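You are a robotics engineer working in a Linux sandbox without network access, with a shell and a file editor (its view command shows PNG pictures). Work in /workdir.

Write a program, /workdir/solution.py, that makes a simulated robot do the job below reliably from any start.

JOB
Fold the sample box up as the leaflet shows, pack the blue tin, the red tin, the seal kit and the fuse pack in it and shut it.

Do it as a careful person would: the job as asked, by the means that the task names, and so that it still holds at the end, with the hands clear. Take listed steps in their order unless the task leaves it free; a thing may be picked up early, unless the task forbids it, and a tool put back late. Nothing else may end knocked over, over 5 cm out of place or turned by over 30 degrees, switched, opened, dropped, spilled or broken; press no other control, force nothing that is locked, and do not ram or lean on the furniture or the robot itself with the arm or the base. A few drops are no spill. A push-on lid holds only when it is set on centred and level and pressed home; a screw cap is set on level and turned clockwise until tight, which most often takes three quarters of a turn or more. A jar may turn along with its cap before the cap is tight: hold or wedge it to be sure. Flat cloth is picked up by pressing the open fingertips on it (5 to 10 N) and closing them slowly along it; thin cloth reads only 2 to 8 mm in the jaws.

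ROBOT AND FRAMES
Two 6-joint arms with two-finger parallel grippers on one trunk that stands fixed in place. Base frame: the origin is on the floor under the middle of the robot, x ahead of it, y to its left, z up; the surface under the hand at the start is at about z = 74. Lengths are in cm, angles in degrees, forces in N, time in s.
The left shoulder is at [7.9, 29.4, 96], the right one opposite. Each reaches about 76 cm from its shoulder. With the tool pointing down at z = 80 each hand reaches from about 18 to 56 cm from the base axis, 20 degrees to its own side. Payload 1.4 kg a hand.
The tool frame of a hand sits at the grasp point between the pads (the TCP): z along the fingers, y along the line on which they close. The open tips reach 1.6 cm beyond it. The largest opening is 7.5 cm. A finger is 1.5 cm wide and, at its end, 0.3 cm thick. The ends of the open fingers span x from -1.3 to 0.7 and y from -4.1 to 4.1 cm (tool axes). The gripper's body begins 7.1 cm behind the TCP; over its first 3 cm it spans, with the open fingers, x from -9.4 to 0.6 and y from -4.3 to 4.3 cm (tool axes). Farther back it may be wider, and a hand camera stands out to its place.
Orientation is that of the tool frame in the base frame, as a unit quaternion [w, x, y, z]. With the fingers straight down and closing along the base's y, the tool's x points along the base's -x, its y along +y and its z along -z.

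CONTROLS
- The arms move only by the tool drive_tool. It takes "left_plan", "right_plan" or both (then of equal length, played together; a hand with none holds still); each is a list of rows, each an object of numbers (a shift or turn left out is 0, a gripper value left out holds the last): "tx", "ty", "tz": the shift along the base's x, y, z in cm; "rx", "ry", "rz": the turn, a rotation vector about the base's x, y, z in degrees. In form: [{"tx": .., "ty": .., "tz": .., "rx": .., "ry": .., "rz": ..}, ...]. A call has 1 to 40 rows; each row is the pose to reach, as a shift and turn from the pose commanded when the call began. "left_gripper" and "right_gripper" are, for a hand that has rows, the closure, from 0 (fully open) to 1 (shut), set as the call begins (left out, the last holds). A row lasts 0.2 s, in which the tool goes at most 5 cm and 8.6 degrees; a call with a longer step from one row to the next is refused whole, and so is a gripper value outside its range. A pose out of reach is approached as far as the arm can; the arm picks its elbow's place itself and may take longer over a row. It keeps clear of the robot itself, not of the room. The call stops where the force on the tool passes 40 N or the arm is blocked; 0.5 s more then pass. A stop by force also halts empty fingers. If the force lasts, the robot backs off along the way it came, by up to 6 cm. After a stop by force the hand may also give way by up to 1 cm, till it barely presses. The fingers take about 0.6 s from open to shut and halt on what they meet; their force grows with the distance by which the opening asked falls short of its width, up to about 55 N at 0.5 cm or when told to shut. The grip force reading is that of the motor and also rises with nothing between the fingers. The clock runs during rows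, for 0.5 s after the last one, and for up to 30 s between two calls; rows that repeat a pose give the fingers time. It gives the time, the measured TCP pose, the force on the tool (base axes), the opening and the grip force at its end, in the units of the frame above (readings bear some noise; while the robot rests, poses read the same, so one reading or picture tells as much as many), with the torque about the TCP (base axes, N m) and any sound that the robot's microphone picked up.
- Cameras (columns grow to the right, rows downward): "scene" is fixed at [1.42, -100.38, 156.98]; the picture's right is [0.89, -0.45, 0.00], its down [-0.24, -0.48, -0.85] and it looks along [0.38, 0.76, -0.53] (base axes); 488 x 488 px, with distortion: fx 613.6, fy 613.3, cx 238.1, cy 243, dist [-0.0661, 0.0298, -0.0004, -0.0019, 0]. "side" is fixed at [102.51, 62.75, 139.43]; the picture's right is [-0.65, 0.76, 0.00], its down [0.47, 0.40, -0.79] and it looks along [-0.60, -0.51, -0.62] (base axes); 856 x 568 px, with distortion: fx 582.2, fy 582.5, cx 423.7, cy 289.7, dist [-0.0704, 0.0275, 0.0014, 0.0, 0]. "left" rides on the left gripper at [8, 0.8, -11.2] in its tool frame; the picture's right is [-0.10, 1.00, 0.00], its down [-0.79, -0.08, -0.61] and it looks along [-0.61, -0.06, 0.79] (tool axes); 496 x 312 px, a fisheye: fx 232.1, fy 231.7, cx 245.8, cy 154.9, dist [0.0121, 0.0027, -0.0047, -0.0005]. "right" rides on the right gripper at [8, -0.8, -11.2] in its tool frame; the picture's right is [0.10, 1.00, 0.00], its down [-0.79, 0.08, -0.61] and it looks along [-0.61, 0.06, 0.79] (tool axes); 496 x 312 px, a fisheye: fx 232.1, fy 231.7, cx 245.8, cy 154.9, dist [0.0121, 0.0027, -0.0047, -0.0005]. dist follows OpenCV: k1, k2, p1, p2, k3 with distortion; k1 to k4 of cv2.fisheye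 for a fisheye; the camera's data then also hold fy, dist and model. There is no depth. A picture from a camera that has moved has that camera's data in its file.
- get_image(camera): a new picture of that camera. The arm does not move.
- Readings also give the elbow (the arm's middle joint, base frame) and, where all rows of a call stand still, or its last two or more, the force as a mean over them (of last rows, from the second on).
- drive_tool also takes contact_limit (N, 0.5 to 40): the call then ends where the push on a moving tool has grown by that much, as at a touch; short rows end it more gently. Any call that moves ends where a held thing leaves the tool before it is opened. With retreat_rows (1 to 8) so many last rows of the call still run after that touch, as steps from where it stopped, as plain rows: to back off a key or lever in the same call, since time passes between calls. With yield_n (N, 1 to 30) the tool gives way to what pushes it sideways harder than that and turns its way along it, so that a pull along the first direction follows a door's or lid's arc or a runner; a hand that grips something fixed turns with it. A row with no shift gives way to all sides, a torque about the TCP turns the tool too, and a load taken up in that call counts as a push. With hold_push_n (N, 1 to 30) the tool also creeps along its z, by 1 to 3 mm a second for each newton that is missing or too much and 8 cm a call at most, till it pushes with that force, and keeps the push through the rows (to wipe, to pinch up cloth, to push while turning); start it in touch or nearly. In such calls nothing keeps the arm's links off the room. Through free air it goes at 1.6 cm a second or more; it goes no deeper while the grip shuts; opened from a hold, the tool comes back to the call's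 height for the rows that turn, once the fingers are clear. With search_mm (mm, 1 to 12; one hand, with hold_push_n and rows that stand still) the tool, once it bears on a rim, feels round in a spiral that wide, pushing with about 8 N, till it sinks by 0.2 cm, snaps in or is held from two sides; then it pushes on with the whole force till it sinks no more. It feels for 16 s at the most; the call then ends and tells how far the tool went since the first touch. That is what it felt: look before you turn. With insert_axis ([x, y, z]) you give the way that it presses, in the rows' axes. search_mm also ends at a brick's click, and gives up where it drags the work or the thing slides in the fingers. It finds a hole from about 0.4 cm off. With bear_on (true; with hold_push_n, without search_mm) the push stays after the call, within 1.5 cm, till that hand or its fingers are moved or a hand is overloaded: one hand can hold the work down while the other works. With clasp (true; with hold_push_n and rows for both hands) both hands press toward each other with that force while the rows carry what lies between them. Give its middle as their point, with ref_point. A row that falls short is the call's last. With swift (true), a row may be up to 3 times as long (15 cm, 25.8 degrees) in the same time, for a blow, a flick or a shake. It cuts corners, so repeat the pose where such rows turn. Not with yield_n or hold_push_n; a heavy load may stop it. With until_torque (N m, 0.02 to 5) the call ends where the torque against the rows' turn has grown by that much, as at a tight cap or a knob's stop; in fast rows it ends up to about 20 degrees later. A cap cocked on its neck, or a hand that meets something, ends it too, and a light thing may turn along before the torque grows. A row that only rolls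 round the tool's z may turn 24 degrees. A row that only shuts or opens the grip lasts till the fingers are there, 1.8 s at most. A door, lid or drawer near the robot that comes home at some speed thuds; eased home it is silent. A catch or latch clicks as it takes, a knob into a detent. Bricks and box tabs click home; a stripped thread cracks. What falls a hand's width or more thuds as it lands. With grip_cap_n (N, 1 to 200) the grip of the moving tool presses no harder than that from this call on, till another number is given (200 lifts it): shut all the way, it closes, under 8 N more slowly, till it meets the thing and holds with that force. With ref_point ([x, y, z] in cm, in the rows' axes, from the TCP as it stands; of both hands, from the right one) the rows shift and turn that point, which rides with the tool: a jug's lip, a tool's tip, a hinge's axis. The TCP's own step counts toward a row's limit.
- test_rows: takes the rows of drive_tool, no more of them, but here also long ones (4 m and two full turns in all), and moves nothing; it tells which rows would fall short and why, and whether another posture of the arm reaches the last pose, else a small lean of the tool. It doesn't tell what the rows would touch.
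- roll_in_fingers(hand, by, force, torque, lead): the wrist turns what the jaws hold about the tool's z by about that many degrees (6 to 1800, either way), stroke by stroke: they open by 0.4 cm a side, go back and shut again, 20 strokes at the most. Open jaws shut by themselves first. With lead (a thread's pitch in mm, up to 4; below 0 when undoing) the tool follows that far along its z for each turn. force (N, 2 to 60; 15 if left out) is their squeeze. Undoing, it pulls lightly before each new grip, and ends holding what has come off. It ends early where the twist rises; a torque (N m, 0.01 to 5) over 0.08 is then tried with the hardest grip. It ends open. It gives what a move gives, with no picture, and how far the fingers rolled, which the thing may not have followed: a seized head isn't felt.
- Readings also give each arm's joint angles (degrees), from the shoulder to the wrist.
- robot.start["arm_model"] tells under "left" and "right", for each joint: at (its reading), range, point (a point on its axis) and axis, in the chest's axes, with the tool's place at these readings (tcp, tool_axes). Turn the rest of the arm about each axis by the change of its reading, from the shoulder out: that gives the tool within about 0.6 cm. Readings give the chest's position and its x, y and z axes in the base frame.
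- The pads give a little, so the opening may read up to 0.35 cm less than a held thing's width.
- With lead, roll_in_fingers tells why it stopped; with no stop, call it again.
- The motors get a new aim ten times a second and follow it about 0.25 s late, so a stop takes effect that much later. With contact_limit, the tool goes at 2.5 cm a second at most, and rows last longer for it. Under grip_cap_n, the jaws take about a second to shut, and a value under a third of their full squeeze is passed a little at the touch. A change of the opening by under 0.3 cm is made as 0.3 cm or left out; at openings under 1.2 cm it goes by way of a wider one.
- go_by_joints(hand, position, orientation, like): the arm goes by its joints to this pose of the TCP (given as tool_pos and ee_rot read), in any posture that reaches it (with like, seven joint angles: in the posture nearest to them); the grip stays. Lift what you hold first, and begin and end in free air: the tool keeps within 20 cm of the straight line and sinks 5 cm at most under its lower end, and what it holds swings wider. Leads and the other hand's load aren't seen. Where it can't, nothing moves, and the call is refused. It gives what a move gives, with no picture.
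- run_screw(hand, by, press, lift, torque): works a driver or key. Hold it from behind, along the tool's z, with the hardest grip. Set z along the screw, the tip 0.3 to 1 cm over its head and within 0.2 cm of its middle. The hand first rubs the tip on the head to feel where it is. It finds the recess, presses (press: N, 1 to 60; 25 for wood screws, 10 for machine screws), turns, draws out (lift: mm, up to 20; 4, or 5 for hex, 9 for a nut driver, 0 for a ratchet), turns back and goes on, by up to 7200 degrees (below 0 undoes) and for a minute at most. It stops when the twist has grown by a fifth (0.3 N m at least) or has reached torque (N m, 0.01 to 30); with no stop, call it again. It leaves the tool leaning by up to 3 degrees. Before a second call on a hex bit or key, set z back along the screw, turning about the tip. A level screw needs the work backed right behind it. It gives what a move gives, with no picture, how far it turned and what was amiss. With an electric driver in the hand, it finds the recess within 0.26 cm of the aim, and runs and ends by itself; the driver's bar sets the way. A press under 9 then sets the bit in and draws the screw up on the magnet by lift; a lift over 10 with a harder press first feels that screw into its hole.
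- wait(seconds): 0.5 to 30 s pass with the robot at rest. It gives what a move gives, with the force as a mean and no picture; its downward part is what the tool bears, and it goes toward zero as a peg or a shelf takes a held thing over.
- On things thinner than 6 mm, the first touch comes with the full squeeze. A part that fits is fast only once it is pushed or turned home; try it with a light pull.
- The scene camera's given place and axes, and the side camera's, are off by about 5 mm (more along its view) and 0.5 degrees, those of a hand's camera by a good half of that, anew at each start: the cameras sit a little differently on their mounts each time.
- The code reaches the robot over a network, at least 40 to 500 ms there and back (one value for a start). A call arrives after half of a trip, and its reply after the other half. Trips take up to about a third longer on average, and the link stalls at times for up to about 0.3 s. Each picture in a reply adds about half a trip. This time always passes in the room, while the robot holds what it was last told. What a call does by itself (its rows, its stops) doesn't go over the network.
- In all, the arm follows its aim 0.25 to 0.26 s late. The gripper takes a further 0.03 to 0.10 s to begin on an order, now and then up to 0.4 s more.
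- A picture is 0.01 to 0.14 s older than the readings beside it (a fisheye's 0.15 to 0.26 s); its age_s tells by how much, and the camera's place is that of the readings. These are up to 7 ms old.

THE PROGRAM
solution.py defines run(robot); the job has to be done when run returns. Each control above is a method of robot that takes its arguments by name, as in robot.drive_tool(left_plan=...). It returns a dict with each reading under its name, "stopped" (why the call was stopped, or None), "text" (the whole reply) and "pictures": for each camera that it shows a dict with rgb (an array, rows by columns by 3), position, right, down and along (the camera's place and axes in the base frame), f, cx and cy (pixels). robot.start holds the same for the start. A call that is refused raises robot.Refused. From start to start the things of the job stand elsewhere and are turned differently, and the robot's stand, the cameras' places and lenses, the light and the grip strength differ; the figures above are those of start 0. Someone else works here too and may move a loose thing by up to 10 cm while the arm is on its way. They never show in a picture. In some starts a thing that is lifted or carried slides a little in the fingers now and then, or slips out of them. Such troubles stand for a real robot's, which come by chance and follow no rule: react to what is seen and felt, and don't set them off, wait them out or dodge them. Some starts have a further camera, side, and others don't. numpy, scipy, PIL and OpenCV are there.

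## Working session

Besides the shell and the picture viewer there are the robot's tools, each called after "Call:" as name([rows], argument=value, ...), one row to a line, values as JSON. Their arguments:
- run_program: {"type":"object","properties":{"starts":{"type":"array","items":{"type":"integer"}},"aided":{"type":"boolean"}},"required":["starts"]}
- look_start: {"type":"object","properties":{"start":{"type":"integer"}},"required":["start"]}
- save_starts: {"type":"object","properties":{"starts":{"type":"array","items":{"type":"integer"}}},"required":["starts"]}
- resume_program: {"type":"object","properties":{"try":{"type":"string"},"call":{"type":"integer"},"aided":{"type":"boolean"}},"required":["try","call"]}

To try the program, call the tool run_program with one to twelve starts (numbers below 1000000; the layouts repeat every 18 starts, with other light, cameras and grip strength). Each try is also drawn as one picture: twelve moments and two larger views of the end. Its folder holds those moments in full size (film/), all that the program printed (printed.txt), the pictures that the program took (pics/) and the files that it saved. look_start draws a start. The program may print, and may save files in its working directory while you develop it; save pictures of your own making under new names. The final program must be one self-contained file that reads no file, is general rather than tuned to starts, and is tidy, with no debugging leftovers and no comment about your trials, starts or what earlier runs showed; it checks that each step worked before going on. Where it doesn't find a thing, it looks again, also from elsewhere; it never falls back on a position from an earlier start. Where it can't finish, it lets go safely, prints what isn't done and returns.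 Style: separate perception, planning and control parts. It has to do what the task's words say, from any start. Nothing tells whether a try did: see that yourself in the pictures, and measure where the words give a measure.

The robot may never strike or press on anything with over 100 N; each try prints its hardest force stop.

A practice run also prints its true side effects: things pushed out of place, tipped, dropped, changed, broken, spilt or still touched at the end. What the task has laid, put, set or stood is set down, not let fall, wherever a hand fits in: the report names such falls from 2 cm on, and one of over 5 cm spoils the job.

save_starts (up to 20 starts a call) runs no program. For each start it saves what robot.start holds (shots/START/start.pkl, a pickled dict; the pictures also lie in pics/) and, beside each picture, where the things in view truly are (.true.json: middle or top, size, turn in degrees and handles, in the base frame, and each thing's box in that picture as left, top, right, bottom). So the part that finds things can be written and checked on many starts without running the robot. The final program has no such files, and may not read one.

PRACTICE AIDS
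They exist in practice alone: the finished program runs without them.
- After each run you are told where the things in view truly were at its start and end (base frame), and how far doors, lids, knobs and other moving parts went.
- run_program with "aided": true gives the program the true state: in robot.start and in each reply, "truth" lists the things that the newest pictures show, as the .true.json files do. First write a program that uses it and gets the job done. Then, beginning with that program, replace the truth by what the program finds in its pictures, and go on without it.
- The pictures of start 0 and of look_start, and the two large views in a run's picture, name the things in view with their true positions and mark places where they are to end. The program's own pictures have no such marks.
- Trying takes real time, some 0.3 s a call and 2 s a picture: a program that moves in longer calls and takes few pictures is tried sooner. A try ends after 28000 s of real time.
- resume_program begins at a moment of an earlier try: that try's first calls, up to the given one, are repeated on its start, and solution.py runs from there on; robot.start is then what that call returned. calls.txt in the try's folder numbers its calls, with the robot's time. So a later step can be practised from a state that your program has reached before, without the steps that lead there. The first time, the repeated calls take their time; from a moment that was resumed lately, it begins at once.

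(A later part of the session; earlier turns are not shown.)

```bash
cd /workdir; ls dev; wc -l dev/*.py; cat dev/rig.py; cat solution.py
```

```text
__pycache__
cal1.py
cal2.py
cal3.py
cal_all.pkl
cam.py
ctl.py
geo.py
grip.py
joints.txt
kfit.py
kin.py
l.sh
log.txt
model.py
mont.py
ov.py
rig.py
scan1.py
steps.py
t.py
tips.py
top.py
   13 dev/cal1.py
   30 dev/cal2.py
   30 dev/cal3.py
   42 dev/cam.py
  130 dev/ctl.py
   26 dev/geo.py
   15 dev/grip.py
   14 dev/kfit.py
   46 dev/kin.py
   65 dev/model.py
   14 dev/mont.py
   13 dev/ov.py
  148 dev/rig.py
   19 dev/scan1.py
  111 dev/steps.py
   17 dev/t.py
   24 dev/tips.py
   14 dev/top.py
  771 total
import numpy as np, pickle, os, cv2, glob
from collections import namedtuple
from kin import *
from model import *
from cam import *
from ctl import log, gtorque, COMP, fit_mount
from scipy.optimize import least_squares
np.set_printoptions(precision=2,suppress=True,linewidth=200)
KP=np.radians([80,80,80,10,10,10])
TIP=np.array([.6,0,1.6]); UP=np.array([0,0,1.]); ZERO=np.zeros(3)
V=lambda *a:np.array(a,float)
def unit(a): a=np.asarray(a,float); return a/np.linalg.norm(a)
HULL=np.array([[.6,4.1,1.6],[.6,-4.1,1.6],[.6,7,-7],[.6,-7,-7],[-9.4,5,-6],[-9.4,-5,-6],[9.5,0,-11.2],[-4.4,4,-18],[-4.4,-4,-18],[0,0,-18],[-8.8,0,-18]])
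class Way(namedtuple('Way','p R F T')):
    def shifted(s,d): return s._replace(p=s.p+d)
def way(p,R): return Way(np.asarray(p,float),R,ZERO,ZERO)
def blend(a,b,f):
    R=rotv(rvec(b.R@a.R.T)*f)@a.R; ta,tb=a.p+a.R@TIP,b.p+b.R@TIP
    return Way(ta+(tb-ta)*f-R@TIP,R,a.F+(b.F-a.F)*f,a.T+(b.T-a.T)*f)
class Frame:
    def __init__(s,xy,yaw,flip):
        s.o=V(xy[0],xy[1],74); s.flip=flip; s.yaw=yaw; s.B=rotv([0,0,yaw])@np.diag([flip,1,1.])
    def W(s,p): return s.o+s.B@np.asarray(p,float)
    def local(s,p): return s.B.T@(p-s.o)
    def way(s,tip,along,cam,finger=None,push=ZERO,twist=ZERO):
        """finger: offset of the meant tip from the middle (box axes)"""
        z=s.B@unit(along); x=s.B@np.asarray(cam,float); x=unit(x-z*(x@z)); R=np.stack([x,np.cross(z,x),z],1)
        t=s.W(tip); p=t-R@TIP-(ZERO if finger is None else s.B@finger); F=s.B@np.asarray(push,float)
        return Way(p,R,F,np.cross((t-p)/100,F)+s.flip*s.B@np.asarray(twist,float))
class Arm:
    def __init__(s,rig,h):
        s.g=rig; s.h=h; s.ch=Chain(rig.last,h); s.off=np.zeros(6); s.mount=np.zeros(6); s.sg=1 if h=='left' else -1
        s.sync()
    def rd(s,k): return s.g.last[s.h+'_'+k]
    def read(s): return V(*s.rd('tool_pos')),R_of(s.rd('ee_rot'))
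    def sync(s): s.cmd=s.read(); s.at=None; s.at=way(*s.pose())
    @property
    def gap(s): return s.rd('finger_gap')
    @property
    def F(s): return V(*s.rd('ft_force'))
    def bias(s,q): return s.off+COMP*gtorque(s.ch,q)
    def pose(s):
        q=s.ch.ik(*s.read())[0]; return s.ch.fk(q+s.bias(q)-COMP*s.load(q,getattr(s,'at',None)))
    def load(s,q,w):
        if w is None or not(w.F.any() or w.T.any()): return np.zeros(6)
        J=s.ch.jac(q)[2]; return J[:3].T@w.F*(180/np.pi/100)+J[3:].T@w.T
    def tip(s,y=0): p,R=s.pose(); return p+R@(TIP+[0,y,0])
    def joints(s,w):
        q,short=s.ch.ik(w.p,w.R); tau=s.load(q,w)
        q=q-s.bias(q)+COMP*tau; return q,q+tau/KP,short
    def check(s,w):
        q,qc,short=s.joints(w); p,R=s.ch.fk(qc); H=p+HULL@R.T; low=H[:,2]<100
        return min(s.ch.margin(q),s.ch.margin(qc),q[2]-12,3*((H[low,0].min() if low.any() else 99)-16))-100*short,np.linalg.norm(p-w.p)
    def margin(s,w): return s.check(w)[0]
    def rows(s,ways,step,turn):
        out=[]; a=s.at; last=s.cmd
        for b in ways:
            if s.margin(b)<2: log('REACH',s.h,b.p,s.joints(b))
            end=s.ch.fk(s.joints(b)[1])
            n=max(1,int(np.ceil(max(np.linalg.norm(end[0]-last[0])/step,np.linalg.norm(rvec(end[1]@last[1].T))/turn))))
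            for i in range(1,n+1):
                w=blend(a,b,i/n); p,R=s.ch.fk(s.joints(w)[1]) if s.ch.ik(w.p,w.R)[1]==0 else (w.p,w.R)
                d=rvec(R@last[1].T); m=max(1,int(np.ceil(max(np.linalg.norm(p-last[0])/4.9,np.linalg.norm(d)/8.4))))
                out+=[(last[0]+(p-last[0])*k/m,rotv(d*k/m)@last[1],w) for k in range(1,m+1)]; last=(p,R)
            a=b
        return out
    def move(s,*ways,gap=None,step=4.,turn=7.5,**kw): return s.g.play({s.h:s.rows(ways,step,turn)},{} if gap is None else {s.h:gap},**kw)
    def grip(s,gap,n=1,**kw): return s.g.play({s.h:[(*s.cmd,s.at)]*n},{s.h:gap},**kw)
    def lift(s,z,**kw):
        p,R=s.pose(); return s.move(way(p,R),way([p[0],p[1],max(p[2],z)],R),**kw)
    def park(s,gap=7.5):
        p,R=s.pose(); s.move(way([p[0],p[1],max(p[2],86)],R),way([30.,s.sg*38,95.],DOWN),gap=gap)
class Stop(Exception): pass
class Rig:
    strict=True
    def __init__(s,robot):
        s.r=robot; s.last=robot.start; s.truth={}; s.n=0; s.note(robot.start); s.n=0
        s.arm={h:Arm(s,h) for h in ('left','right')}; s.setbox()
    def __getstate__(s): return {k:v for k,v in s.__dict__.items() if k not in('r','last')}
    def note(s,r):
        s.n+=1
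        if 'left_tool_pos' in r: s.last=r
        for t in r.get('truth',[]): s.truth[t['name']]=t
        return r
    def play(s,plans,gaps={},**kw):
        n=max(len(v) for v in plans.values()); plans={h:v+[v[-1]]*(n-len(v)) for h,v in plans.items()}
        for i in range(0,n,40):
            a=dict(kw)
            for h,v in plans.items():
                p,R=s.arm[h].cmd
                a[h+'_plan']=[dict(zip(('tx','ty','tz','rx','ry','rz'),map(float,np.r_[p1-p,rvec(R1@R.T)]))) for p1,R1,_ in v[i:i+40]]
                if h in gaps: a[h+'_gripper']=float(np.clip(1-gaps[h]/7.5,0,1))
            r=s.note(s.r.drive_tool(**a))
            extra=[l for l in r['text'].split('\n') if not l.startswith(('t:','left_','right_','chest','left joints','right joints','stops so'))]
            if extra: log('  TEXT',r['t'],[l.replace('hand out of reach, approached as far as the arm can','SHORT')[:170] for l in extra])
            bad=False
            for h,v in plans.items():
                if r['stopped'] or h+' hand out of reach' in r['text']: s.arm[h].sync(); bad=True
                else: e=v[i:i+40][-1]; s.arm[h].cmd=e[:2]; s.arm[h].at=e[2]
            if bad:
                if s.strict and 'left the tool' not in r['text']: raise Stop()
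                return False
        return True
    def pic(s,c): return s.note(s.r.get_image(camera=c))['pictures'][c]
    def calibrate(s):
        b=s.truth['sample box']; c=np.array(b['centre']); yaw=b['yaw']
        for h,o,sg in (('right','left',-1),('left','right',1)):
            s.arm[o].park(); A=s.arm[h]; D=[]; k=6*s.f.flip
            for dx,dy,z,rz,rx,ry in ((-1,6*sg+k,90,-10*sg,0,0),(0,4*sg+k,88,-80*sg,-15*sg,0),(2,5*sg+k,86,10*sg,-20*sg,0),(4,sg*2+k,90,-30*sg,0,-15)):
                R=rotv([rx,ry,0])@rotv([0,0,rz])@DOWN; p=np.array([c[0]+dx,c[1]+dy,z])
                while A.margin(way(p,R))<6: p+=[-.7,.5*sg,-.1]
                A.move(way(p,R),way(p,R)); pic=s.pic(h); d,H,rms,good,_,_=fit_flat(pic,c,yaw); p,R=A.read(); mt,e=fit_mount(pic,p,R)
                q=A.ch.ik(p,R)[0]; D.append(dict(d=d,H=H,p=p,R=R,J=A.ch.jac(q)[2],g=gtorque(A.ch,q),c=np.array(pic['position']),mt=mt))
            mt=np.median([x['mt'] for x in D],0)
            def f(z):
                out=[]
                for x in D:
                    d=x['J']@(z[:6]+COMP*x['g']); pc=x['p']+d[:3]+rotv(d[3:])@(x['c']-x['p']+x['R']@z[6:9])
                    e=np.r_[pc-x['c'],d[3:]+x['R']@z[9:12]]-x['d']
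                    C=np.linalg.inv(x['H'])*.5+np.diag([.07]*3+[.12]*3)**2; out.append(np.linalg.solve(np.linalg.cholesky(C),e))
                return np.r_[np.concatenate(out),z[:6]/[.6,1,1,2,2,1.5],(z[6:9]-mt)/.07,z[9:12]/.3]
            r=least_squares(f,np.zeros(12)); A.off=r.x[:6]; A.mount=r.x[6:]; A.at=way(*A.pose()); log('calib',h,r.x,round(r.cost,1))
        A.park()
    def setbox(s):
        b=s.truth['sample box']; s.f=Frame(b['centre'],b['yaw'],1 if abs(b['yaw'])<90 else -1)
        s.front,s.back=[s.arm[h] for h in ('right','left')[::s.f.flip]]
        return s.f
    def angles(s):
        seen={t['name'] for t in s.last.get('truth',[])}
        return {k[11:].replace('left ','-').replace('right ','+').replace(' wall','').replace('lid ','').replace('front ','f').replace('back ','b'):round(t['now']) for k,t in sorted(s.truth.items()) if 'now' in t and k in seen and abs(t['now'])>.5}
    def st(s,tag='',A=None,only=None):
        b=s.truth['sample box']; a=s.angles(); x=''
        if only: a={k:v for k,v in a.items() if any(o in k for o in only)}
        if A:
            p,R=A.pose(); f=Frame(b['centre'],b['yaw'],s.f.flip)
            x=f'tip {f.local(A.tip())} err {np.linalg.norm(A.at.p-p):.1f} {np.linalg.norm(rvec(A.at.R@R.T)):.0f} F {np.round(-f.B.T@A.F)} gap {A.gap:.2f} {A.rd("finger_force"):.0f}'
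        log(tag,x,b['centre'],b['yaw'],b['tilt'] or '',str(a).replace("'",''))
def stages(robot,todo,src=None):
    """todo: [(name,fn)], src: (try, name of last stage done)"""
    if src:
        g=pickle.load(open(f'/workdir/runs/{src[0]}/{src[1]}.pkl','rb')); g.r=robot; g.last=robot.start
        pickle.dump(g,open(src[1]+'.pkl','wb'))
    else: g=Rig(robot)
    for name,fn in todo:
        log('==',name)
        try: fn(g)
        except Stop: g.st('STOP'); [g.pic(c) for c in('side','scene')]; return
        pickle.dump(g,open(name+'.pkl','wb')); print('ckpt',name,g.n); log('ckpt',name,g.n,'t',g.last.get('t'))
import sys; sys.path.insert(0,'/workdir/dev')
from steps import *
def run(robot):
    stages(robot,[('fprise',fprise),('roll',roll)],('034_start6','fprise'))
```

```bash
cd /workdir; cat dev/steps.py
```

```text
from rig import *
U=V(1,0,0); VV=V(0,1,0)
def lean(deg,toward): return -UP*np.cos(np.radians(deg))+unit(toward)*np.sin(np.radians(deg))
def crease_moment(th,length): return .0006*length*(8+.38*th if th>13 else th)
class Flap:
    def __init__(s,c,n,L,length,cam,pitch,P=24):
        s.c=V(*c,.3); s.n=np.asarray(n,float); s.L=L; s.length=length; s.a=np.cross(s.n,UP); s.cam=np.asarray(cam,float); s.pitch=pitch; s.P=P; s.r=2.5; s.lat=4
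        s.seat=s.c-s.n*1.7; s.gap=min(7.5,L+2.6)
    def way(s,f,tip,phi,gap,P=0,M=0,lat=0):
        Q=rotv(s.a*phi)
        return f.way(tip,Q@lean(s.pitch,-s.cam),Q@s.cam,finger=-Q@s.n*gap/2,push=-UP*P-s.n*lat,twist=s.a*M)
    def rad(s,th,r): return s.c-UP*.15+r*(s.n*np.cos(np.radians(th))+UP*np.sin(np.radians(th)))
    def hover(s,f,h): return s.way(f,s.seat+UP*h,-2,s.gap)
    def press(s,f): return s.way(f,s.seat,-2,s.gap,s.P,-.2,s.lat)
    def rock(s,f,phi,gap): return s.way(f,s.seat,phi,gap,s.P,min(.2,phi*.015),s.lat)
    def bend(s,f,th,load=1): return s.way(f,s.rad(th,s.r),th-90,0,7*load,crease_moment(th,s.length)*load)
    def keys(s,f): return [s.hover(f,6),s.press(f),s.rock(f,28,5),s.bend(f,142),s.bend(f,80,0)]
def rate(A,ways):
    c=np.array([A.check(w) for w in ways]); return c[:,1].max()+3*max(0,7-c[:,0].min())

def easy(A,w):
    q,qc,short=A.joints(w); (p,R),(p0,R0)=A.ch.fk(qc),A.ch.fk(q)
    return A.margin(w)>2 and np.linalg.norm(p-p0)<12.7 and np.linalg.norm(rvec(R@R0.T))<22.5
cosd=lambda a:np.cos(np.radians(a)); sind=lambda a:np.sin(np.radians(a))
def bite(g,A,fl,th,only,cap=12,first=False,most=34,peak=0,deep=2.6):
    f=g.setbox(); reach=fl.L*max(0,cosd(th)); d=min(deep,6.65-reach); fl.seat=fl.c-fl.n*d; fl.gap=min(7.5,reach+d+.9)
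    phi=next((p for p in range(24 if th<8 else most,14,-2) if easy(A,fl.rock(f,p,6)) and easy(A,fl.rock(f,p,3))),16)
    if first: A.move(fl.hover(f,8),gap=fl.gap)
    A.move(fl.hover(f,1.2),gap=fl.gap)
    A.move(fl.hover(f,0),fl.press(f),step=1.5)
    if th<45: A.grip(reach+d-2,grip_cap_n=cap); g.st('squeeze',A,only)
    g0=A.gap; A.move(*[fl.rock(f,p,g0-.02*p) for p in np.linspace(0,phi,5)[1:]],gap=g0-1.6,step=4,turn=8.4,grip_cap_n=cap); g.st(f'rock {phi} d {d:.1f}',A,only)
    if peak and th>18:
        goal=(d*sind(peak)+.3)/sind(peak-phi)
        for _ in range(6):
            g0=A.gap; g1=max(goal,g0-1.3)
            if g0<goal+.3: break
            A.move(fl.rock(f,phi,g1),fl.rock(f,phi,g1),gap=g1-.1,step=.5,grip_cap_n=cap+2); g.st(f'to {g1:.1f}',A,only)
            if g0-A.gap<.25: break
    A.move(fl.way(f,fl.seat,10,fl.gap,3),gap=fl.gap); g.st('open',A,only)
def prise(g,A,fl,name,want=31):
    only=[name]
    for k in range(6):
        th=g.angles().get(name,0)
        if th>=want: break
        bite(g,A,fl,th,only,first=k==0)
    pinch(g,A,fl,g.angles().get(name,0),only)
def pinch(g,A,fl,th,only):
    f=g.setbox(); at=fl.rad(th,fl.L-2.5)
    pose=lambda phi,h=0:fl.way(f,at+rotv(fl.a*phi)@(fl.n*.9+UP*h),phi,0)
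    phi=next((p for p in (-15,-10,-5) if min(A.margin(pose(p)),A.margin(pose(p,3)))>3),0)
    A.move(pose(phi,3),pose(phi),gap=5.5,step=2); g.st('seat',A,only)
    A.grip(0,grip_cap_n=60); g.st(f'pinch {phi}',A,only)
    l=g.setbox().local(A.tip())-fl.c; fl.r=np.hypot(l@fl.n,l[2]+.15); fl.c=fl.c+fl.a*(l@fl.a)
def brake(g,A,fl,only,top=142):
    f=g.setbox()
    A.move(fl.bend(f,120),fl.bend(f,top),step=1.5,turn=4); g.st(top,A,only)
    A.move(fl.bend(f,110,.5),fl.bend(f,88,0),step=1.5); g.st('back',A,only)
def slide(g,A,fl,xy,yaw):
    f=g.setbox(); w=A.at; to=Frame(xy,yaw if f.flip>0 else 180+yaw,f.flip); Q=to.B@f.B.T
    w=fl.bend(f,95,0).shifted(UP*.3); A.move(w,way(to.o+Q@(w.p-f.o),Q@w.R),step=1.5,turn=3); g.st('slid',A)
def release(g,A,z=84):
    A.grip(2.5); A.lift(z); g.st('free',A)
def side1(g):
    A=g.front; fl=Flap((-9.65,-5),-U,4.93,17.6,-VV,15,26); only=['side']
    prise(g,A,fl,'-side'); slide(g,A,fl,(37.5,-7),-8); brake(g,A,fl,only); slide(g,A,fl,(34,-9),-3); release(g,A)
def side2(g):
    A=g.front; fl=Flap((9.65,-6),U,4.93,17.6,-VV,5,24); fl.lat=1; only=['side']
    prise(g,A,fl,'+side'); brake(g,A,fl,only); slide(g,A,fl,(37,-3),0); release(g,A)
def hold(g,H,at,toward,P=15,pitch=33):
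    f=g.setbox(); w=lambda z,P:f.way(V(*at,z),lean(pitch,toward),-toward,push=-UP*P)
    H.move(w(9,0),gap=0,grip_cap_n=15); H.move(w(1.2,0),w(.3,P),step=2); g.st('hold',H,['x'])
def ear(g,A,s,e,top=163):
    f=g.setbox(); name='+-'[s<0]+'fb'[e>0]+'ear'; only=[name,name[0]+'side']; n=U*s; out=VV*e; hinge=n*9.65+out*8.82
    def w(a,h=0,M=0,off=0):
        a=np.radians(a); along=out*np.cos(a)-n*np.sin(a)
        return f.way(hinge+along*(5.2 if s>0 else 3.7)+n*off+UP*(2.9+h),-UP,along*s,twist=np.cross(out,-n)*M)
    a0=next(a for a in (0,8,16,24,32) if A.margin(w(a))>3)
    A.move(w(a0,5,off=.9),gap=5); A.move(w(a0,off=.9),step=2); A.move(w(a0,off=.4),w(a0),w(a0),w(a0),gap=0,grip_cap_n=30); g.st(f'pinch {a0}',A,only)
    A.move(*[w(a,M=.08) for a in (45,75,105,135,top,top)]); g.st(top,A,only)
    A.move(w(125),w(88)); A.grip(2.5); A.move(w(88,5)); g.st('rest',A,only)
def ears(g):
    for A,H,e in ((g.front,g.back,-1),(g.back,g.front,1)):
        hold(g,H,(0,-16.5*e),VV*e,pitch=25)
        for s in (1,-1): ear(g,A,s,e)
        A.lift(88); g.pic('side'); H.lift(86)

def fprise(g):
    A=g.front; fl=Flap((-2.6,-14.4),-VV,5.15,19,-U,9,24); only=['front','top','inner','fear']
    for k in range(7):
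        a=g.angles(); th=a.get('wall top',0)+a.get('inner',0)
        if th>=86: break
        bite(g,A,fl,th,only,first=k==0,most=32,peak=172,deep=4.4)
    A.lift(84); fl=Flap((-2.6,-9.15),-VV,5.7,19,-U,9,24)
    for k in range(3):
        th=g.angles().get('front',0)
        if th>=12: break
        bite(g,A,fl,max(th,8),only,first=k==0,most=32)
    A.lift(86); g.pic('side')
def roll(g):
    A,H=g.front,g.back; hold(g,H,(0,4.5),-VV,P=18); f=g.setbox(); only=['front','top','inner','fear','side']
    def w(v,z,lam,gap,F=(0,0)):
        Q=rotv([lam,0,0]); return f.way(V(-1.5,v,z),Q@-UP,-U,finger=-Q@VV*gap/2,push=V(0,*F))
    A.move(w(-19,8,45,7.4),gap=7.4,grip_cap_n=30); A.move(w(-18,.3,45,7.4),w(-14,.2,45,7.4,(1,0)),step=2); g.st('push',A,only)
    A.move(w(-13,1.6,45,7.4,(2,1)),w(-12.3,2.2,45,7.4,(3,1)),step=1); g.st('lift',A,only)
    A.move(w(-11,2.6,45,7.4,(4,1)),w(-9.6,2.6,45,7.4,(4,0)),step=1); g.st('up',A,only); g.pic('side'); g.pic('scene')
    for z,lam,gap in ((2,39,5.4),(2,23,4.4),(1.7,8,3)):
        A.move(w(-9.5,z,lam,gap,(2,-2)),gap=gap,step=.6,turn=4); g.st(lam,A,only)
    g.pic('side'); g.pic('scene')
    A.move(w(-9.35,1.7,0,1,(1,-2)),gap=0,step=.5,turn=3,grip_cap_n=60); A.grip(0); g.st('shut',A,only)
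    A.grip(3); A.lift(86); g.st('free',A,only); g.pic('side'); g.pic('scene')
```

```bash
cd /workdir; cat dev/kin.py dev/model.py dev/ctl.py dev/cam.py dev/l.sh; ls runs/035_start6/pics | tail -20
```

```text
import numpy as np
from scipy.spatial.transform import Rotation as Rot
def rotv(v): return Rot.from_rotvec(np.radians(np.asarray(v,float))).as_matrix()
def rvec(R): return np.degrees(Rot.from_matrix(R).as_rotvec())
def R_of(q): return Rot.from_quat([q[1],q[2],q[3],q[0]]).as_matrix()
def q_of(R):
    q=Rot.from_matrix(R).as_quat(); return [float(q[3]),float(q[0]),float(q[1]),float(q[2])]
DOWN=np.diag([-1.,1,-1])
def axis_rot(a,deg):
    t=np.radians(deg); c,s=np.cos(t),np.sin(t); x,y,z=a; C=1-c
    return np.array([[c+x*x*C,x*y*C-z*s,x*z*C+y*s],[y*x*C+z*s,c+y*y*C,y*z*C-x*s],[z*x*C-y*s,z*y*C+x*s,c+z*z*C]])
class Chain:
    def __init__(s,start,hand):
        m=start['arm_model'][hand]; C=np.array(start['chest axes'],float).T; o=np.array(start['chest position'],float)
        s.idx=[i for i,a in enumerate(m['axis']) if np.linalg.norm(a)>.5]
        s.q0=np.array(m['at'])[s.idx]; s.lim=np.array(m['range'])[s.idx]
        s.pts=np.array(m['point'])[s.idx]@C.T+o; ax=np.array(m['axis'])[s.idx]@C.T; s.ax=ax/np.linalg.norm(ax,axis=1)[:,None]
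        s.p0=C@m['tcp']+o; s.R0=Rot.from_matrix(C@np.array(m['tool_axes']).T).as_matrix()
    def fk(s,q,full=False):
        R=np.eye(3); t=np.zeros(3); P=[];A=[]
        for p,a,d in zip(s.pts,s.ax,q-s.q0):
            P.append(R@p+t); A.append(R@a)
            Q=axis_rot(a,d); t=t+R@(p-Q@p); R=R@Q
        p=R@s.p0+t
        return (p,R@s.R0,np.array(P),np.array(A)) if full else (p,R@s.R0)
    def jac(s,q):
        p,R,P,A=s.fk(q,True)
        return p,R,np.vstack([np.cross(A,p-P).T*np.pi/180,A.T])
    def prep(s):
        P=s.pts; s.head0=np.arctan2(*(P[1]-P[0])[1::-1]); f=np.array([np.cos(s.head0),np.sin(s.head0),0])
        w=P[5]+s.ax[5]*((P[4]-P[5])@s.ax[5]); s.wrist=s.R0.T@(w-s.p0)
        links=np.array([P[2]-P[1],P[3]-P[2],w-P[3]]); s.len=np.linalg.norm(links,axis=1); s.a0=np.arctan2(links@f,links[:,2])%(2*np.pi)
        s.a0[0]=np.arctan2(links[0]@f,links[0,2]); s.r0=(P[1]-P[0])@f
    def ik(s,p,R,q=None):
        if not hasattr(s,'wrist'): s.prep()
        w=p+R@s.wrist-s.pts[0]; head=np.arctan2(w[1],w[0]); f=np.array([np.cos(head),np.sin(head),0])
        a3=np.arctan2(R[:,2]@f,R[2,2])%(2*np.pi); l1,l2,l3=s.len
        r=w@f-s.r0-l3*np.sin(a3); z=w[2]+s.pts[0,2]-s.pts[1,2]-l3*np.cos(a3); d=np.hypot(r,z)
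        bend=np.arccos(np.clip((d*d-l1*l1-l2*l2)/(2*l1*l2),-1,1)); a1=np.arctan2(r,z)-np.arctan2(l2*np.sin(bend),l1+l2*np.cos(bend))
        A=np.array([a1,a1+bend,a3])-s.a0; dq=np.degrees(np.r_[((head-s.head0+np.pi)%(2*np.pi)-np.pi)*s.ax[0,2],A[0],np.diff(A),0,0])
        M=(axis_rot(s.ax[0],dq[0])@axis_rot(s.ax[1],dq[1:4].sum())).T@R@s.R0.T
        ang=lambda a,b,n:np.degrees(np.arctan2(np.cross(a,b)@n,a@b))
        dq[4]=ang(s.ax[5],M@s.ax[5],s.ax[4]); dq[5]=ang(M.T@s.ax[4],s.ax[4],s.ax[5])
        q=s.q0+dq; q[5]=(q[5]+180)%360-180
        return q,max(0,d-l1-l2)
    def margin(s,q): return float(np.minimum(q-s.lim[:,0],s.lim[:,1]-q).min())
import numpy as np, cv2
from kin import *
from cam import project
TH=0.3
def mirror(poly): return [(-u,v) for u,v in poly][::-1]
def sym(half): return half+mirror(half)
# name: parent, point of crease, outward direction, outline (u,v)
PANELS={'base':(None,None,None,sym([(9.65,-9.15),(9.65,9.15)])),
 'front':('base',(0,-9.15),(0,-1),sym([(9.65,-14.07),(9.65,-9.15)])),
 'top':('front',(0,-14.07),(0,-1),sym([(9.4,-14.74),(9.4,-14.07)])),
 'inner':('top',(0,-14.74),(0,-1),sym([(3.6,-19.55),(3.65,-19.85),(6.9,-19.85),(6.95,-19.55),(9.05,-19.55),(9.35,-14.74)])),
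 'back':('base',(0,9.15),(0,1),sym([(9.65,9.15),(9.65,14.07)])),
 'lid':('back',(0,14.07),(0,1),sym([(9.2,14.07),(9.2,31.36)])),
 'flap':('lid',(0,31.36),(0,1),sym([(8.65,31.36),(7.55,35.35)]))}
for s,n in ((1,'+'),(-1,'-')):
    f=(lambda p:p) if s>0 else mirror
    PANELS['side'+n]=('base',(9.65*s,0),(s,0),f([(9.65,-8.82),(14.58,-8.82),(14.58,8.82),(9.65,8.82)]))
    PANELS['fear'+n]=('side'+n,(0,-8.82),(0,-1),f([(9.95,-14.9),(13.3,-14.9),(14.4,-12.9),(14.4,-8.82),(9.95,-8.82)]))
    PANELS['bear'+n]=('side'+n,(0,8.82),(0,1),f([(9.95,8.82),(14.4,8.82),(14.4,12.5),(13.4,14.45),(9.95,14.45)]))
    PANELS['wing'+n]=('lid',(9.2*s,0),(s,0),f([(9.2,14.6),(10.4,15.25),(11.8,16.7),(13.3,19.05),(13.3,29.0),(9.2,30.6)]))
def inside(poly,p):
    poly=np.asarray(poly); a=poly; b=np.roll(poly,-1,0); x=p[:,0,None]; y=p[:,1,None]
    with np.errstate(all='ignore'):
        c=((a[:,1]>y)!=(b[:,1]>y))&(x<(b[:,0]-a[:,0])*(y-a[:,1])/(b[:,1]-a[:,1])+a[:,0])
    return c.sum(1)%2==1
def outline(step=.7):
    P=[];N=[];W=[]
    for n,(_,_,_,poly) in PANELS.items():
        poly=np.array(poly)
        for a,b in zip(poly,np.roll(poly,-1,0)):
            L=np.linalg.norm(b-a); k=int(L/step)
            if k<1: continue
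            t=(b-a)/L; nn=np.array([t[1],-t[0]])
            for f in (np.arange(k)+.5)/k: P.append(a+(b-a)*f); N.append(nn); W.append(n)
    P=np.array(P);N=np.array(N);W=np.array(W)
    free=np.ones(len(P),bool)
    for n,(_,_,_,poly) in PANELS.items(): free&=~inside(poly,P+N*.05)&~inside(poly,P+N*.8)
    return P[free],N[free],W[free]
def moved(c,d):
    R=rotv(d[3:]); c=dict(c); c['position']=np.asarray(c['position'])+d[:3]
    for k in ('right','down','along'): c[k]=R@np.asarray(c[k])
    return c
def sample(img,xy): return cv2.remap(img,xy[...,0].astype(np.float32),xy[...,1].astype(np.float32),cv2.INTER_LINEAR,borderValue=np.nan)
def fit_flat(c,ctr,yaw,dbg=None):
    P,N,W=outline(); Rz=rotv([0,0,yaw]); P=np.c_[P,np.full(len(P),TH)]@Rz.T+[ctr[0],ctr[1],74]; N=np.c_[N,0*N[:,0]]@Rz.T
    rgb=c['rgb'].astype(np.float32); card=cv2.GaussianBlur(rgb[...,0]-rgb[...,2],(0,0),.7); val=cv2.GaussianBlur(rgb.max(2),(0,0),.7)
    d=np.zeros(6)
    for rng in (26,18,10,6,4,3,3):
        cc=moved(c,d); m=project(cc,P); T=np.cross(N,[0,0,1.]); t=project(cc,P+.1*T)-m; n=np.c_[t[:,1],-t[:,0]]; n/=np.linalg.norm(n,axis=1)[:,None]
        n*=np.sign(((project(cc,P+.1*N)-m)*n).sum(1))[:,None]
        s=np.arange(-rng-3,rng+3.1,.5); xy=m[:,None]+n[:,None]*s[None,:,None]
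        A=sample(card,xy); V=sample(val,xy)
        g=A[:,4:-8]-A[:,8:-4]; ok=(A[:,:-12]>25)&(A[:,12:]<-5)&(V[:,12:]>60)&(V[:,:-12]>100); g=np.where(ok,np.nan_to_num(g),0)
        k=g.argmax(1); i=np.arange(len(k)); good=(g[i,k]>15)&(k>0)&(k<g.shape[1]-1); k=np.clip(k,1,g.shape[1]-2)
        den=g[i,k-1]-2*g[i,k]+g[i,k+1]; off=s[6:-6][k]+.25*(g[i,k-1]-g[i,k+1])/np.minimum(den,-1e-6)
        tgt=m+n*off[:,None]
        for _ in range(4):
            f=lambda d:((project(moved(c,d),P[good])-tgt[good])*n[good]).sum(1)
            r=f(d); J=np.stack([(f(d+e*.01)-r)/.01 for e in np.eye(6)],1); w=1/(1+(r/(rng/4))**2)
            H=J.T@(J*w[:,None])+np.diag([.3]*3+[.02]*3); d=d-np.linalg.solve(H,J.T@(w*r)+np.diag([.3]*3+[.02]*3)@d)
    if dbg:
        im=cv2.resize(c['rgb'],None,fx=3,fy=3,interpolation=cv2.INTER_CUBIC)
        for p,gd in zip(project(moved(c,d),P),good): cv2.circle(im,tuple(int(x*16) for x in (p+.5)*3-.5),24,(255,0,0) if gd else (0,0,255),-1,cv2.LINE_AA,4)
        cv2.imwrite(dbg,im[...,::-1])
    return d,H,np.sqrt(np.median(r**2)),good,r,(P,N,W)
import numpy as np, pickle, os, cv2
from kin import *
from model import *
from cam import *
from scipy.optimize import least_squares
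np.set_printoptions(precision=2,suppress=True,linewidth=200)
LOG=open('log.txt','a')
JL=open('joints.txt','a')
def log(*a): print(*a,file=LOG,flush=True)
COMP=np.array([0,.08,0,.85,.4,0])
def gtorque(ch,q):
    p,R,P,Ax=ch.fk(q,True)
    com=[(P[0],0),((P[1]+P[2])/2,1.47),((P[2]+P[3])/2,.98),((P[3]+P[4])/2,.47),(P[5],.4),(p+R@[-4.4,0,-9.5],.7)]
    return np.array([sum(np.cross((c-P[j])/100,[0,0,-9.81*m])@Ax[j] for c,m in com[j:]) for j in range(6)])
FING=[((.5,4.1,1.12),(0,1,.2)),((.5,4.185,.72),(0,1,.2)),((.5,4.295,.12),(0,1,.2)),((.5,4.4,-.48),(0,1,.2)),((.5,4.53,-1.),(0,1,.25)),
      ((.5,3.94,1.58),(0,0,1)),((.05,3.8,1.43),(0,-1,.25)),((-.67,3.8,1.19),(0,-1,.2)),((-1.17,3.8,.69),(0,-1,.15))]
def fit_mount(c,p,R):
    P=np.array([np.array(a)*[1,s,1] for s in(1,-1) for a,n in FING])@R.T+p; N=np.array([np.array(n)*[1,s,1] for s in(1,-1) for a,n in FING])@R.T
    val=cv2.GaussianBlur(np.clip(c['rgb'].max(2),50,130).astype(np.float32),(0,0),.6)
    m=project(c,P); n=project(c,P+.05*N)-m; n/=np.linalg.norm(n,axis=1)[:,None]
    J=np.stack([(project(c,P-R[:,k]*.01)-m)/.01 for k in range(3)],-1)
    G=np.mgrid[-.9:.91:.06,-.9:.91:.06,-.9:.91:.06].reshape(3,-1).T; xy=m+np.einsum('pik,gk->gpi',J,G)
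    sc=np.nan_to_num(sample(val,xy+1.2*n)-sample(val,xy-1.2*n)); wt=np.ones(len(P)); wt[[5,14]]=3
    d=G[(sc@wt).argmax()]
    for _ in range(3):
        m=project(c,P-R@d); s=np.arange(-3,3.1,.25); V=sample(val,m[:,None]+n[:,None]*s[None,:,None]); g=np.clip(np.diff(V,axis=1),0,None)**2
        off=(g*(s[1:]-.125)).sum(1)/(g.sum(1)+1e-6); A=np.einsum('pi,pik->pk',n,J); d=d+np.linalg.lstsq(A*wt[:,None],off*wt,rcond=None)[0]
    return d,off.std()
class Rig:
    def __init__(s,robot):
        s.r=robot; s.last=robot.start; s.n=0; s.truth={}
        s.ch={h:Chain(robot.start,h) for h in ('left','right')}
        s.cmd={h:s.read(h) for h in s.ch}; s.off={h:np.zeros(6) for h in s.ch}; s.mount={h:np.zeros(6) for h in s.ch}
        s.note(robot.start); s.n=0; s.dxy=np.zeros(3)
    def save(s,name):
        d={k:v for k,v in s.__dict__.items() if k not in('r','last')}; pickle.dump(d,open(name+'.pkl','wb')); print('ckpt',name,s.n)
    @classmethod
    def load(c,robot,path):
        s=c.__new__(c); s.__dict__.update(pickle.load(open(path,'rb'))); s.r=robot; s.last=robot.start; return s
    def note(s,r):
        s.n+=1
        if 'left_tool_pos' in r: s.last=r
        for t in r.get('truth',[]): s.truth[t['name']]=t
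        return r
    def read(s,h): return np.array(s.last[h+'_tool_pos'],float),R_of(s.last[h+'_ee_rot'])
    def q(s,h): return np.array(s.last[h+'_joint angles'])[s.ch[h].idx]
    def force(s,h): return np.array(s.last[h+'_ft_force'])
    def gap(s,h): return s.last[h+'_finger_gap']
    def err(s,h,q): return s.ch[h].jac(q)[2]@(s.off[h]+COMP*gtorque(s.ch[h],q))
    def pose(s,h):
        p,R=s.read(h); d=s.err(h,s.q(h)); return p+d[:3],rotv(d[3:])@R
    def aim(s,h):
        p,R=s.cmd[h]; d=s.err(h,s.ch[h].ik(p,R,s.q(h))[0]); return p+d[:3],rotv(d[3:])@R
    def rows(s,h,way,step=4.,turn=7.5):
        p,R=s.cmd[h]; out=[]; q=s.q(h); ch=s.ch[h]
        for p1,R1 in way:
            pt,Rt=np.array(p1,float),R1; p1=pt
            for _ in range(2):
                q,e=ch.ik(p1,R1,q); d=s.err(h,q); p1,R1=pt-d[:3],rotv(-d[3:])@Rt
            if e>.1 or ch.margin(q)<2: log('REACH',h,pt,round(e,2),q)
            w=rvec(R1@R.T); n=max(1,int(np.ceil(max(np.linalg.norm(p1-p)/step,np.linalg.norm(w)/turn))))
            out+=[(p+(p1-p)*i/n,rotv(w*i/n)@R) for i in range(1,n+1)]; p,R=p1,R1
        return out
    def play(s,plans,grips={},**kw):
        n=max(len(v) for v in plans.values()); plans={h:v+[v[-1]]*(n-len(v)) for h,v in plans.items()}
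        for i in range(0,n,40):
            a=dict(kw)
            for h,v in plans.items():
                p,R=s.cmd[h]
                a[h+'_plan']=[dict(zip(('tx','ty','tz','rx','ry','rz'),map(float,np.r_[p1-p,rvec(R1@R.T)]))) for p1,R1 in v[i:i+40]]
                if h in grips: a[h+'_gripper']=float(grips[h])
            r=s.note(s.r.drive_tool(**a))
            extra=[l for l in r['text'].split('\n') if not l.startswith(('t:','left_','right_','chest','left joints','right joints'))]
            if extra: log('  TEXT',r['t'],[l.replace('hand out of reach, approached as far as the arm can','SHORT')[:170] for l in extra])
            short=any('out of reach' in l for l in extra)
            for h,v in plans.items(): s.cmd[h]=s.read(h) if r['stopped'] or h+' hand out of reach' in r['text'] else v[i:i+40][-1]
            for h in plans:
                if not(r['stopped'] or short): print(h,*s.ch[h].ik(*s.cmd[h])[0],*s.ch[h].ik(*s.read(h))[0],*r[h+'_ft_force'],*r[h+'_ft_torque'],file=JL,flush=True)
            if r['stopped'] or short: break
        return r
    def move(s,h,way,grip=None,step=4.,turn=7.5,**kw):
        return s.play({h:s.rows(h,way,step,turn)},{} if grip is None else {h:grip},**kw)
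    def grip(s,h,gap,n=3,**kw): return s.play({h:[s.cmd[h]]*n},{h:1-gap/7.5},**kw)
    def pic(s,c):
        r=s.note(s.r.get_image(camera=c)); return r['pictures'][c]
    def park(s,h):
        p,R=s.aim(h); sg=1 if h=='left' else -1
        s.move(h,[(np.array([p[0],p[1],max(p[2],88)]),R),(np.array([30.,sg*38,95.]),DOWN)])
    def calibrate(s):
        b=s.truth['sample box']; c=np.array(b['centre']); yaw=b['yaw']
        for h,o,sg in (('right','left',-1),('left','right',1)):
            s.park(o)
            D=[]
            for dx,dy,z,rz,rx,ry in ((-1,6*sg+6,90,-10*sg,0,0),(0,4*sg+6,88,-80*sg,-15*sg,0),(2,5*sg+6,86,10*sg,-20*sg,0),(4,sg*2+6,90,-30*sg,0,-15)):
                R=rotv([rx,ry,0])@rotv([0,0,rz])@DOWN; p=np.array([c[0]+dx,c[1]+dy,z])
                while s.ch[h].margin(s.ch[h].ik(p,R)[0])<6: p+=[-.7,.5*sg,-.1]
                s.move(h,[(p,R),(p,R)]); pic=s.pic(h); d,H,rms,good,_,_=fit_flat(pic,c,yaw); p,R=s.read(h); mt,e=fit_mount(pic,p,R)
                q=s.q(h); D.append(dict(d=d,H=H,p=p,R=R,J=s.ch[h].jac(q)[2],g=gtorque(s.ch[h],q),c=np.array(pic['position']),mt=mt))
                
            mt=np.median([x['mt'] for x in D],0)
            def f(z):
                out=[]
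                for x in D:
                    d=x['J']@(z[:6]+COMP*x['g']); pc=x['p']+d[:3]+rotv(d[3:])@(x['c']-x['p']+x['R']@z[6:9])
                    e=np.r_[pc-x['c'],d[3:]+x['R']@z[9:12]]-x['d']
                    C=np.linalg.inv(x['H'])*.5+np.diag([.07]*3+[.12]*3)**2; out.append(np.linalg.solve(np.linalg.cholesky(C),e))
                return np.r_[np.concatenate(out),z[:6]/[.6,1,1,2,2,1.5],(z[6:9]-mt)/.07,z[9:12]/.3]
            r=least_squares(f,np.zeros(12)); s.off[h]=r.x[:6]; s.mount[h]=r.x[6:]; log('calib',h,r.x,round(r.cost,1))
        s.park(h)
    # box frame
    def setbox(s):
        b=s.truth['sample box']; s.o=np.array([b['centre'][0],b['centre'][1],74.]); s.B=rotv([0,0,b['yaw']])
    def W(s,p): return s.o+s.B@np.asarray(p,float)
    def T(s,tip,R,at=(.3,0,1.55)):
        R=s.B@R; return s.W(tip)-R@np.asarray(at,float),R
    def tip(s,h,at=(.3,0,1.55)):
        p,R=s.pose(h); return s.B.T@(p+R@np.asarray(at,float)-s.o)
    def state(s,tag='',cams=()):
        seen={t['name'] for t in s.last.get('truth',[])}
        for c in cams:
            s.pic(c); seen|={t['name'] for t in s.last.get('truth',[])}
        b=s.truth['sample box']
        log(tag,'n',s.n,'t',s.last.get('t'),b['centre'],b['yaw'],b['tilt'],{k[11:].replace('left ','-').replace('right ','+'):round(t['now']) for k,t in sorted(s.truth.items()) if 'now' in t and k in seen and abs(t['now'])>.5})
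def ori(yaw=0,lean_u=0,lean_v=0):
    """fingers down, turned by yaw, tips leaning toward +u / +v"""
    return rotv([lean_v,-lean_u,0])@rotv([0,0,yaw])@DOWN

def oriv(yaw=0,lean_u=0,lean_v=0):
    """pitched toward v first, then rocked about v"""
    return rotv([0,-lean_u,0])@rotv([lean_v,0,0])@rotv([0,0,yaw])@DOWN
import numpy as np, cv2, json, pickle
from PIL import Image
def project(c,P):
    P=np.asarray(P,float)-np.asarray(c['position'])
    x=P@np.asarray(c['right']);y=P@np.asarray(c['down']);z=P@np.asarray(c['along'])
    k=c['dist']
    if c['model']=='fisheye':
        r=np.hypot(x,y)+1e-12; th=np.arctan2(r,z); t2=th*th
        d=th*(1+t2*(k[0]+t2*(k[1]+t2*(k[2]+t2*k[3]))))/r
        a,b=x*d,y*d
    else:
        x=x/z;y=y/z;r2=x*x+y*y; g=1+r2*(k[0]+r2*(k[1]+r2*k[4]))
        a=x*g+2*k[2]*x*y+k[3]*(r2+2*x*x); b=y*g+k[2]*(r2+2*y*y)+2*k[3]*x*y
    return np.stack([c['f']*a+c['cx'],c['fy']*b+c['cy']],-1)
def loadpic(p):
    c=json.load(open(p[:-4]+'.json')); c['rgb']=np.array(Image.open(p).convert('RGB')); return c
def truth(i):
    th={}
    for c in ['scene','side','left','right']:
        for t in json.load(open(f'/workdir/shots/{i}/pics/000_{c}.true.json'))['things']: th[t['name']]=t
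    return th
def start(i): return pickle.load(open(f'/workdir/shots/{i}/start.pkl','rb'))
def rect(c,ctr,yaw,ur,vr,ppc,z=74.3):
    u=np.arange(ur[0],ur[1],1/ppc); v=np.arange(vr[0],vr[1],1/ppc)
    V,U=np.meshgrid(v,u); a=np.radians(yaw)
    P=np.stack([ctr[0]+U*np.cos(a)-V*np.sin(a),ctr[1]+U*np.sin(a)+V*np.cos(a),0*U+z],-1)
    m=project(c,P).astype(np.float32)
    return cv2.remap(c['rgb'],m[...,0],m[...,1],cv2.INTER_CUBIC)
def rays(c,px):
    px=np.asarray(px,float); a=(px[...,0]-c['cx'])/c['f']; b=(px[...,1]-c['cy'])/c['fy']; k=c['dist']
    if c['model']=='fisheye':
        r=np.hypot(a,b)+1e-12; th=r.copy()
        for _ in range(8):
            t2=th*th; th=r/(1+t2*(k[0]+t2*(k[1]+t2*(k[2]+t2*k[3]))))
        x,y,z=a/r*np.sin(th),b/r*np.sin(th),np.cos(th)
    else:
        x,y=a.copy(),b.copy()
        for _ in range(8):
            r2=x*x+y*y; g=1+r2*(k[0]+r2*(k[1]+r2*k[4])); x,y=(a-2*k[2]*x*y-k[3]*(r2+2*x*x))/g,(b-k[2]*(r2+2*y*y)-2*k[3]*x*y)/g
        z=np.ones_like(x)
    d=x[...,None]*np.asarray(c['right'])+y[...,None]*np.asarray(c['down'])+z[...,None]*np.asarray(c['along'])
    return d/np.linalg.norm(d,axis=-1,keepdims=True)
d=$(ls -dt /workdir/runs/* | head -1); echo $d; cat $d/log.txt | cut -c1-${1:-260}; ls $d/pics | grep png | grep -v ^000 | sed 's/.png//' | tr '\n' ' '
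193_side.json
193_side.png
210_side.json
210_side.png
218_side.json
218_side.png
219_scene.json
219_scene.png
223_side.json
223_side.png
224_scene.json
224_scene.png
229_side.json
229_side.png
230_scene.json
230_scene.png
```

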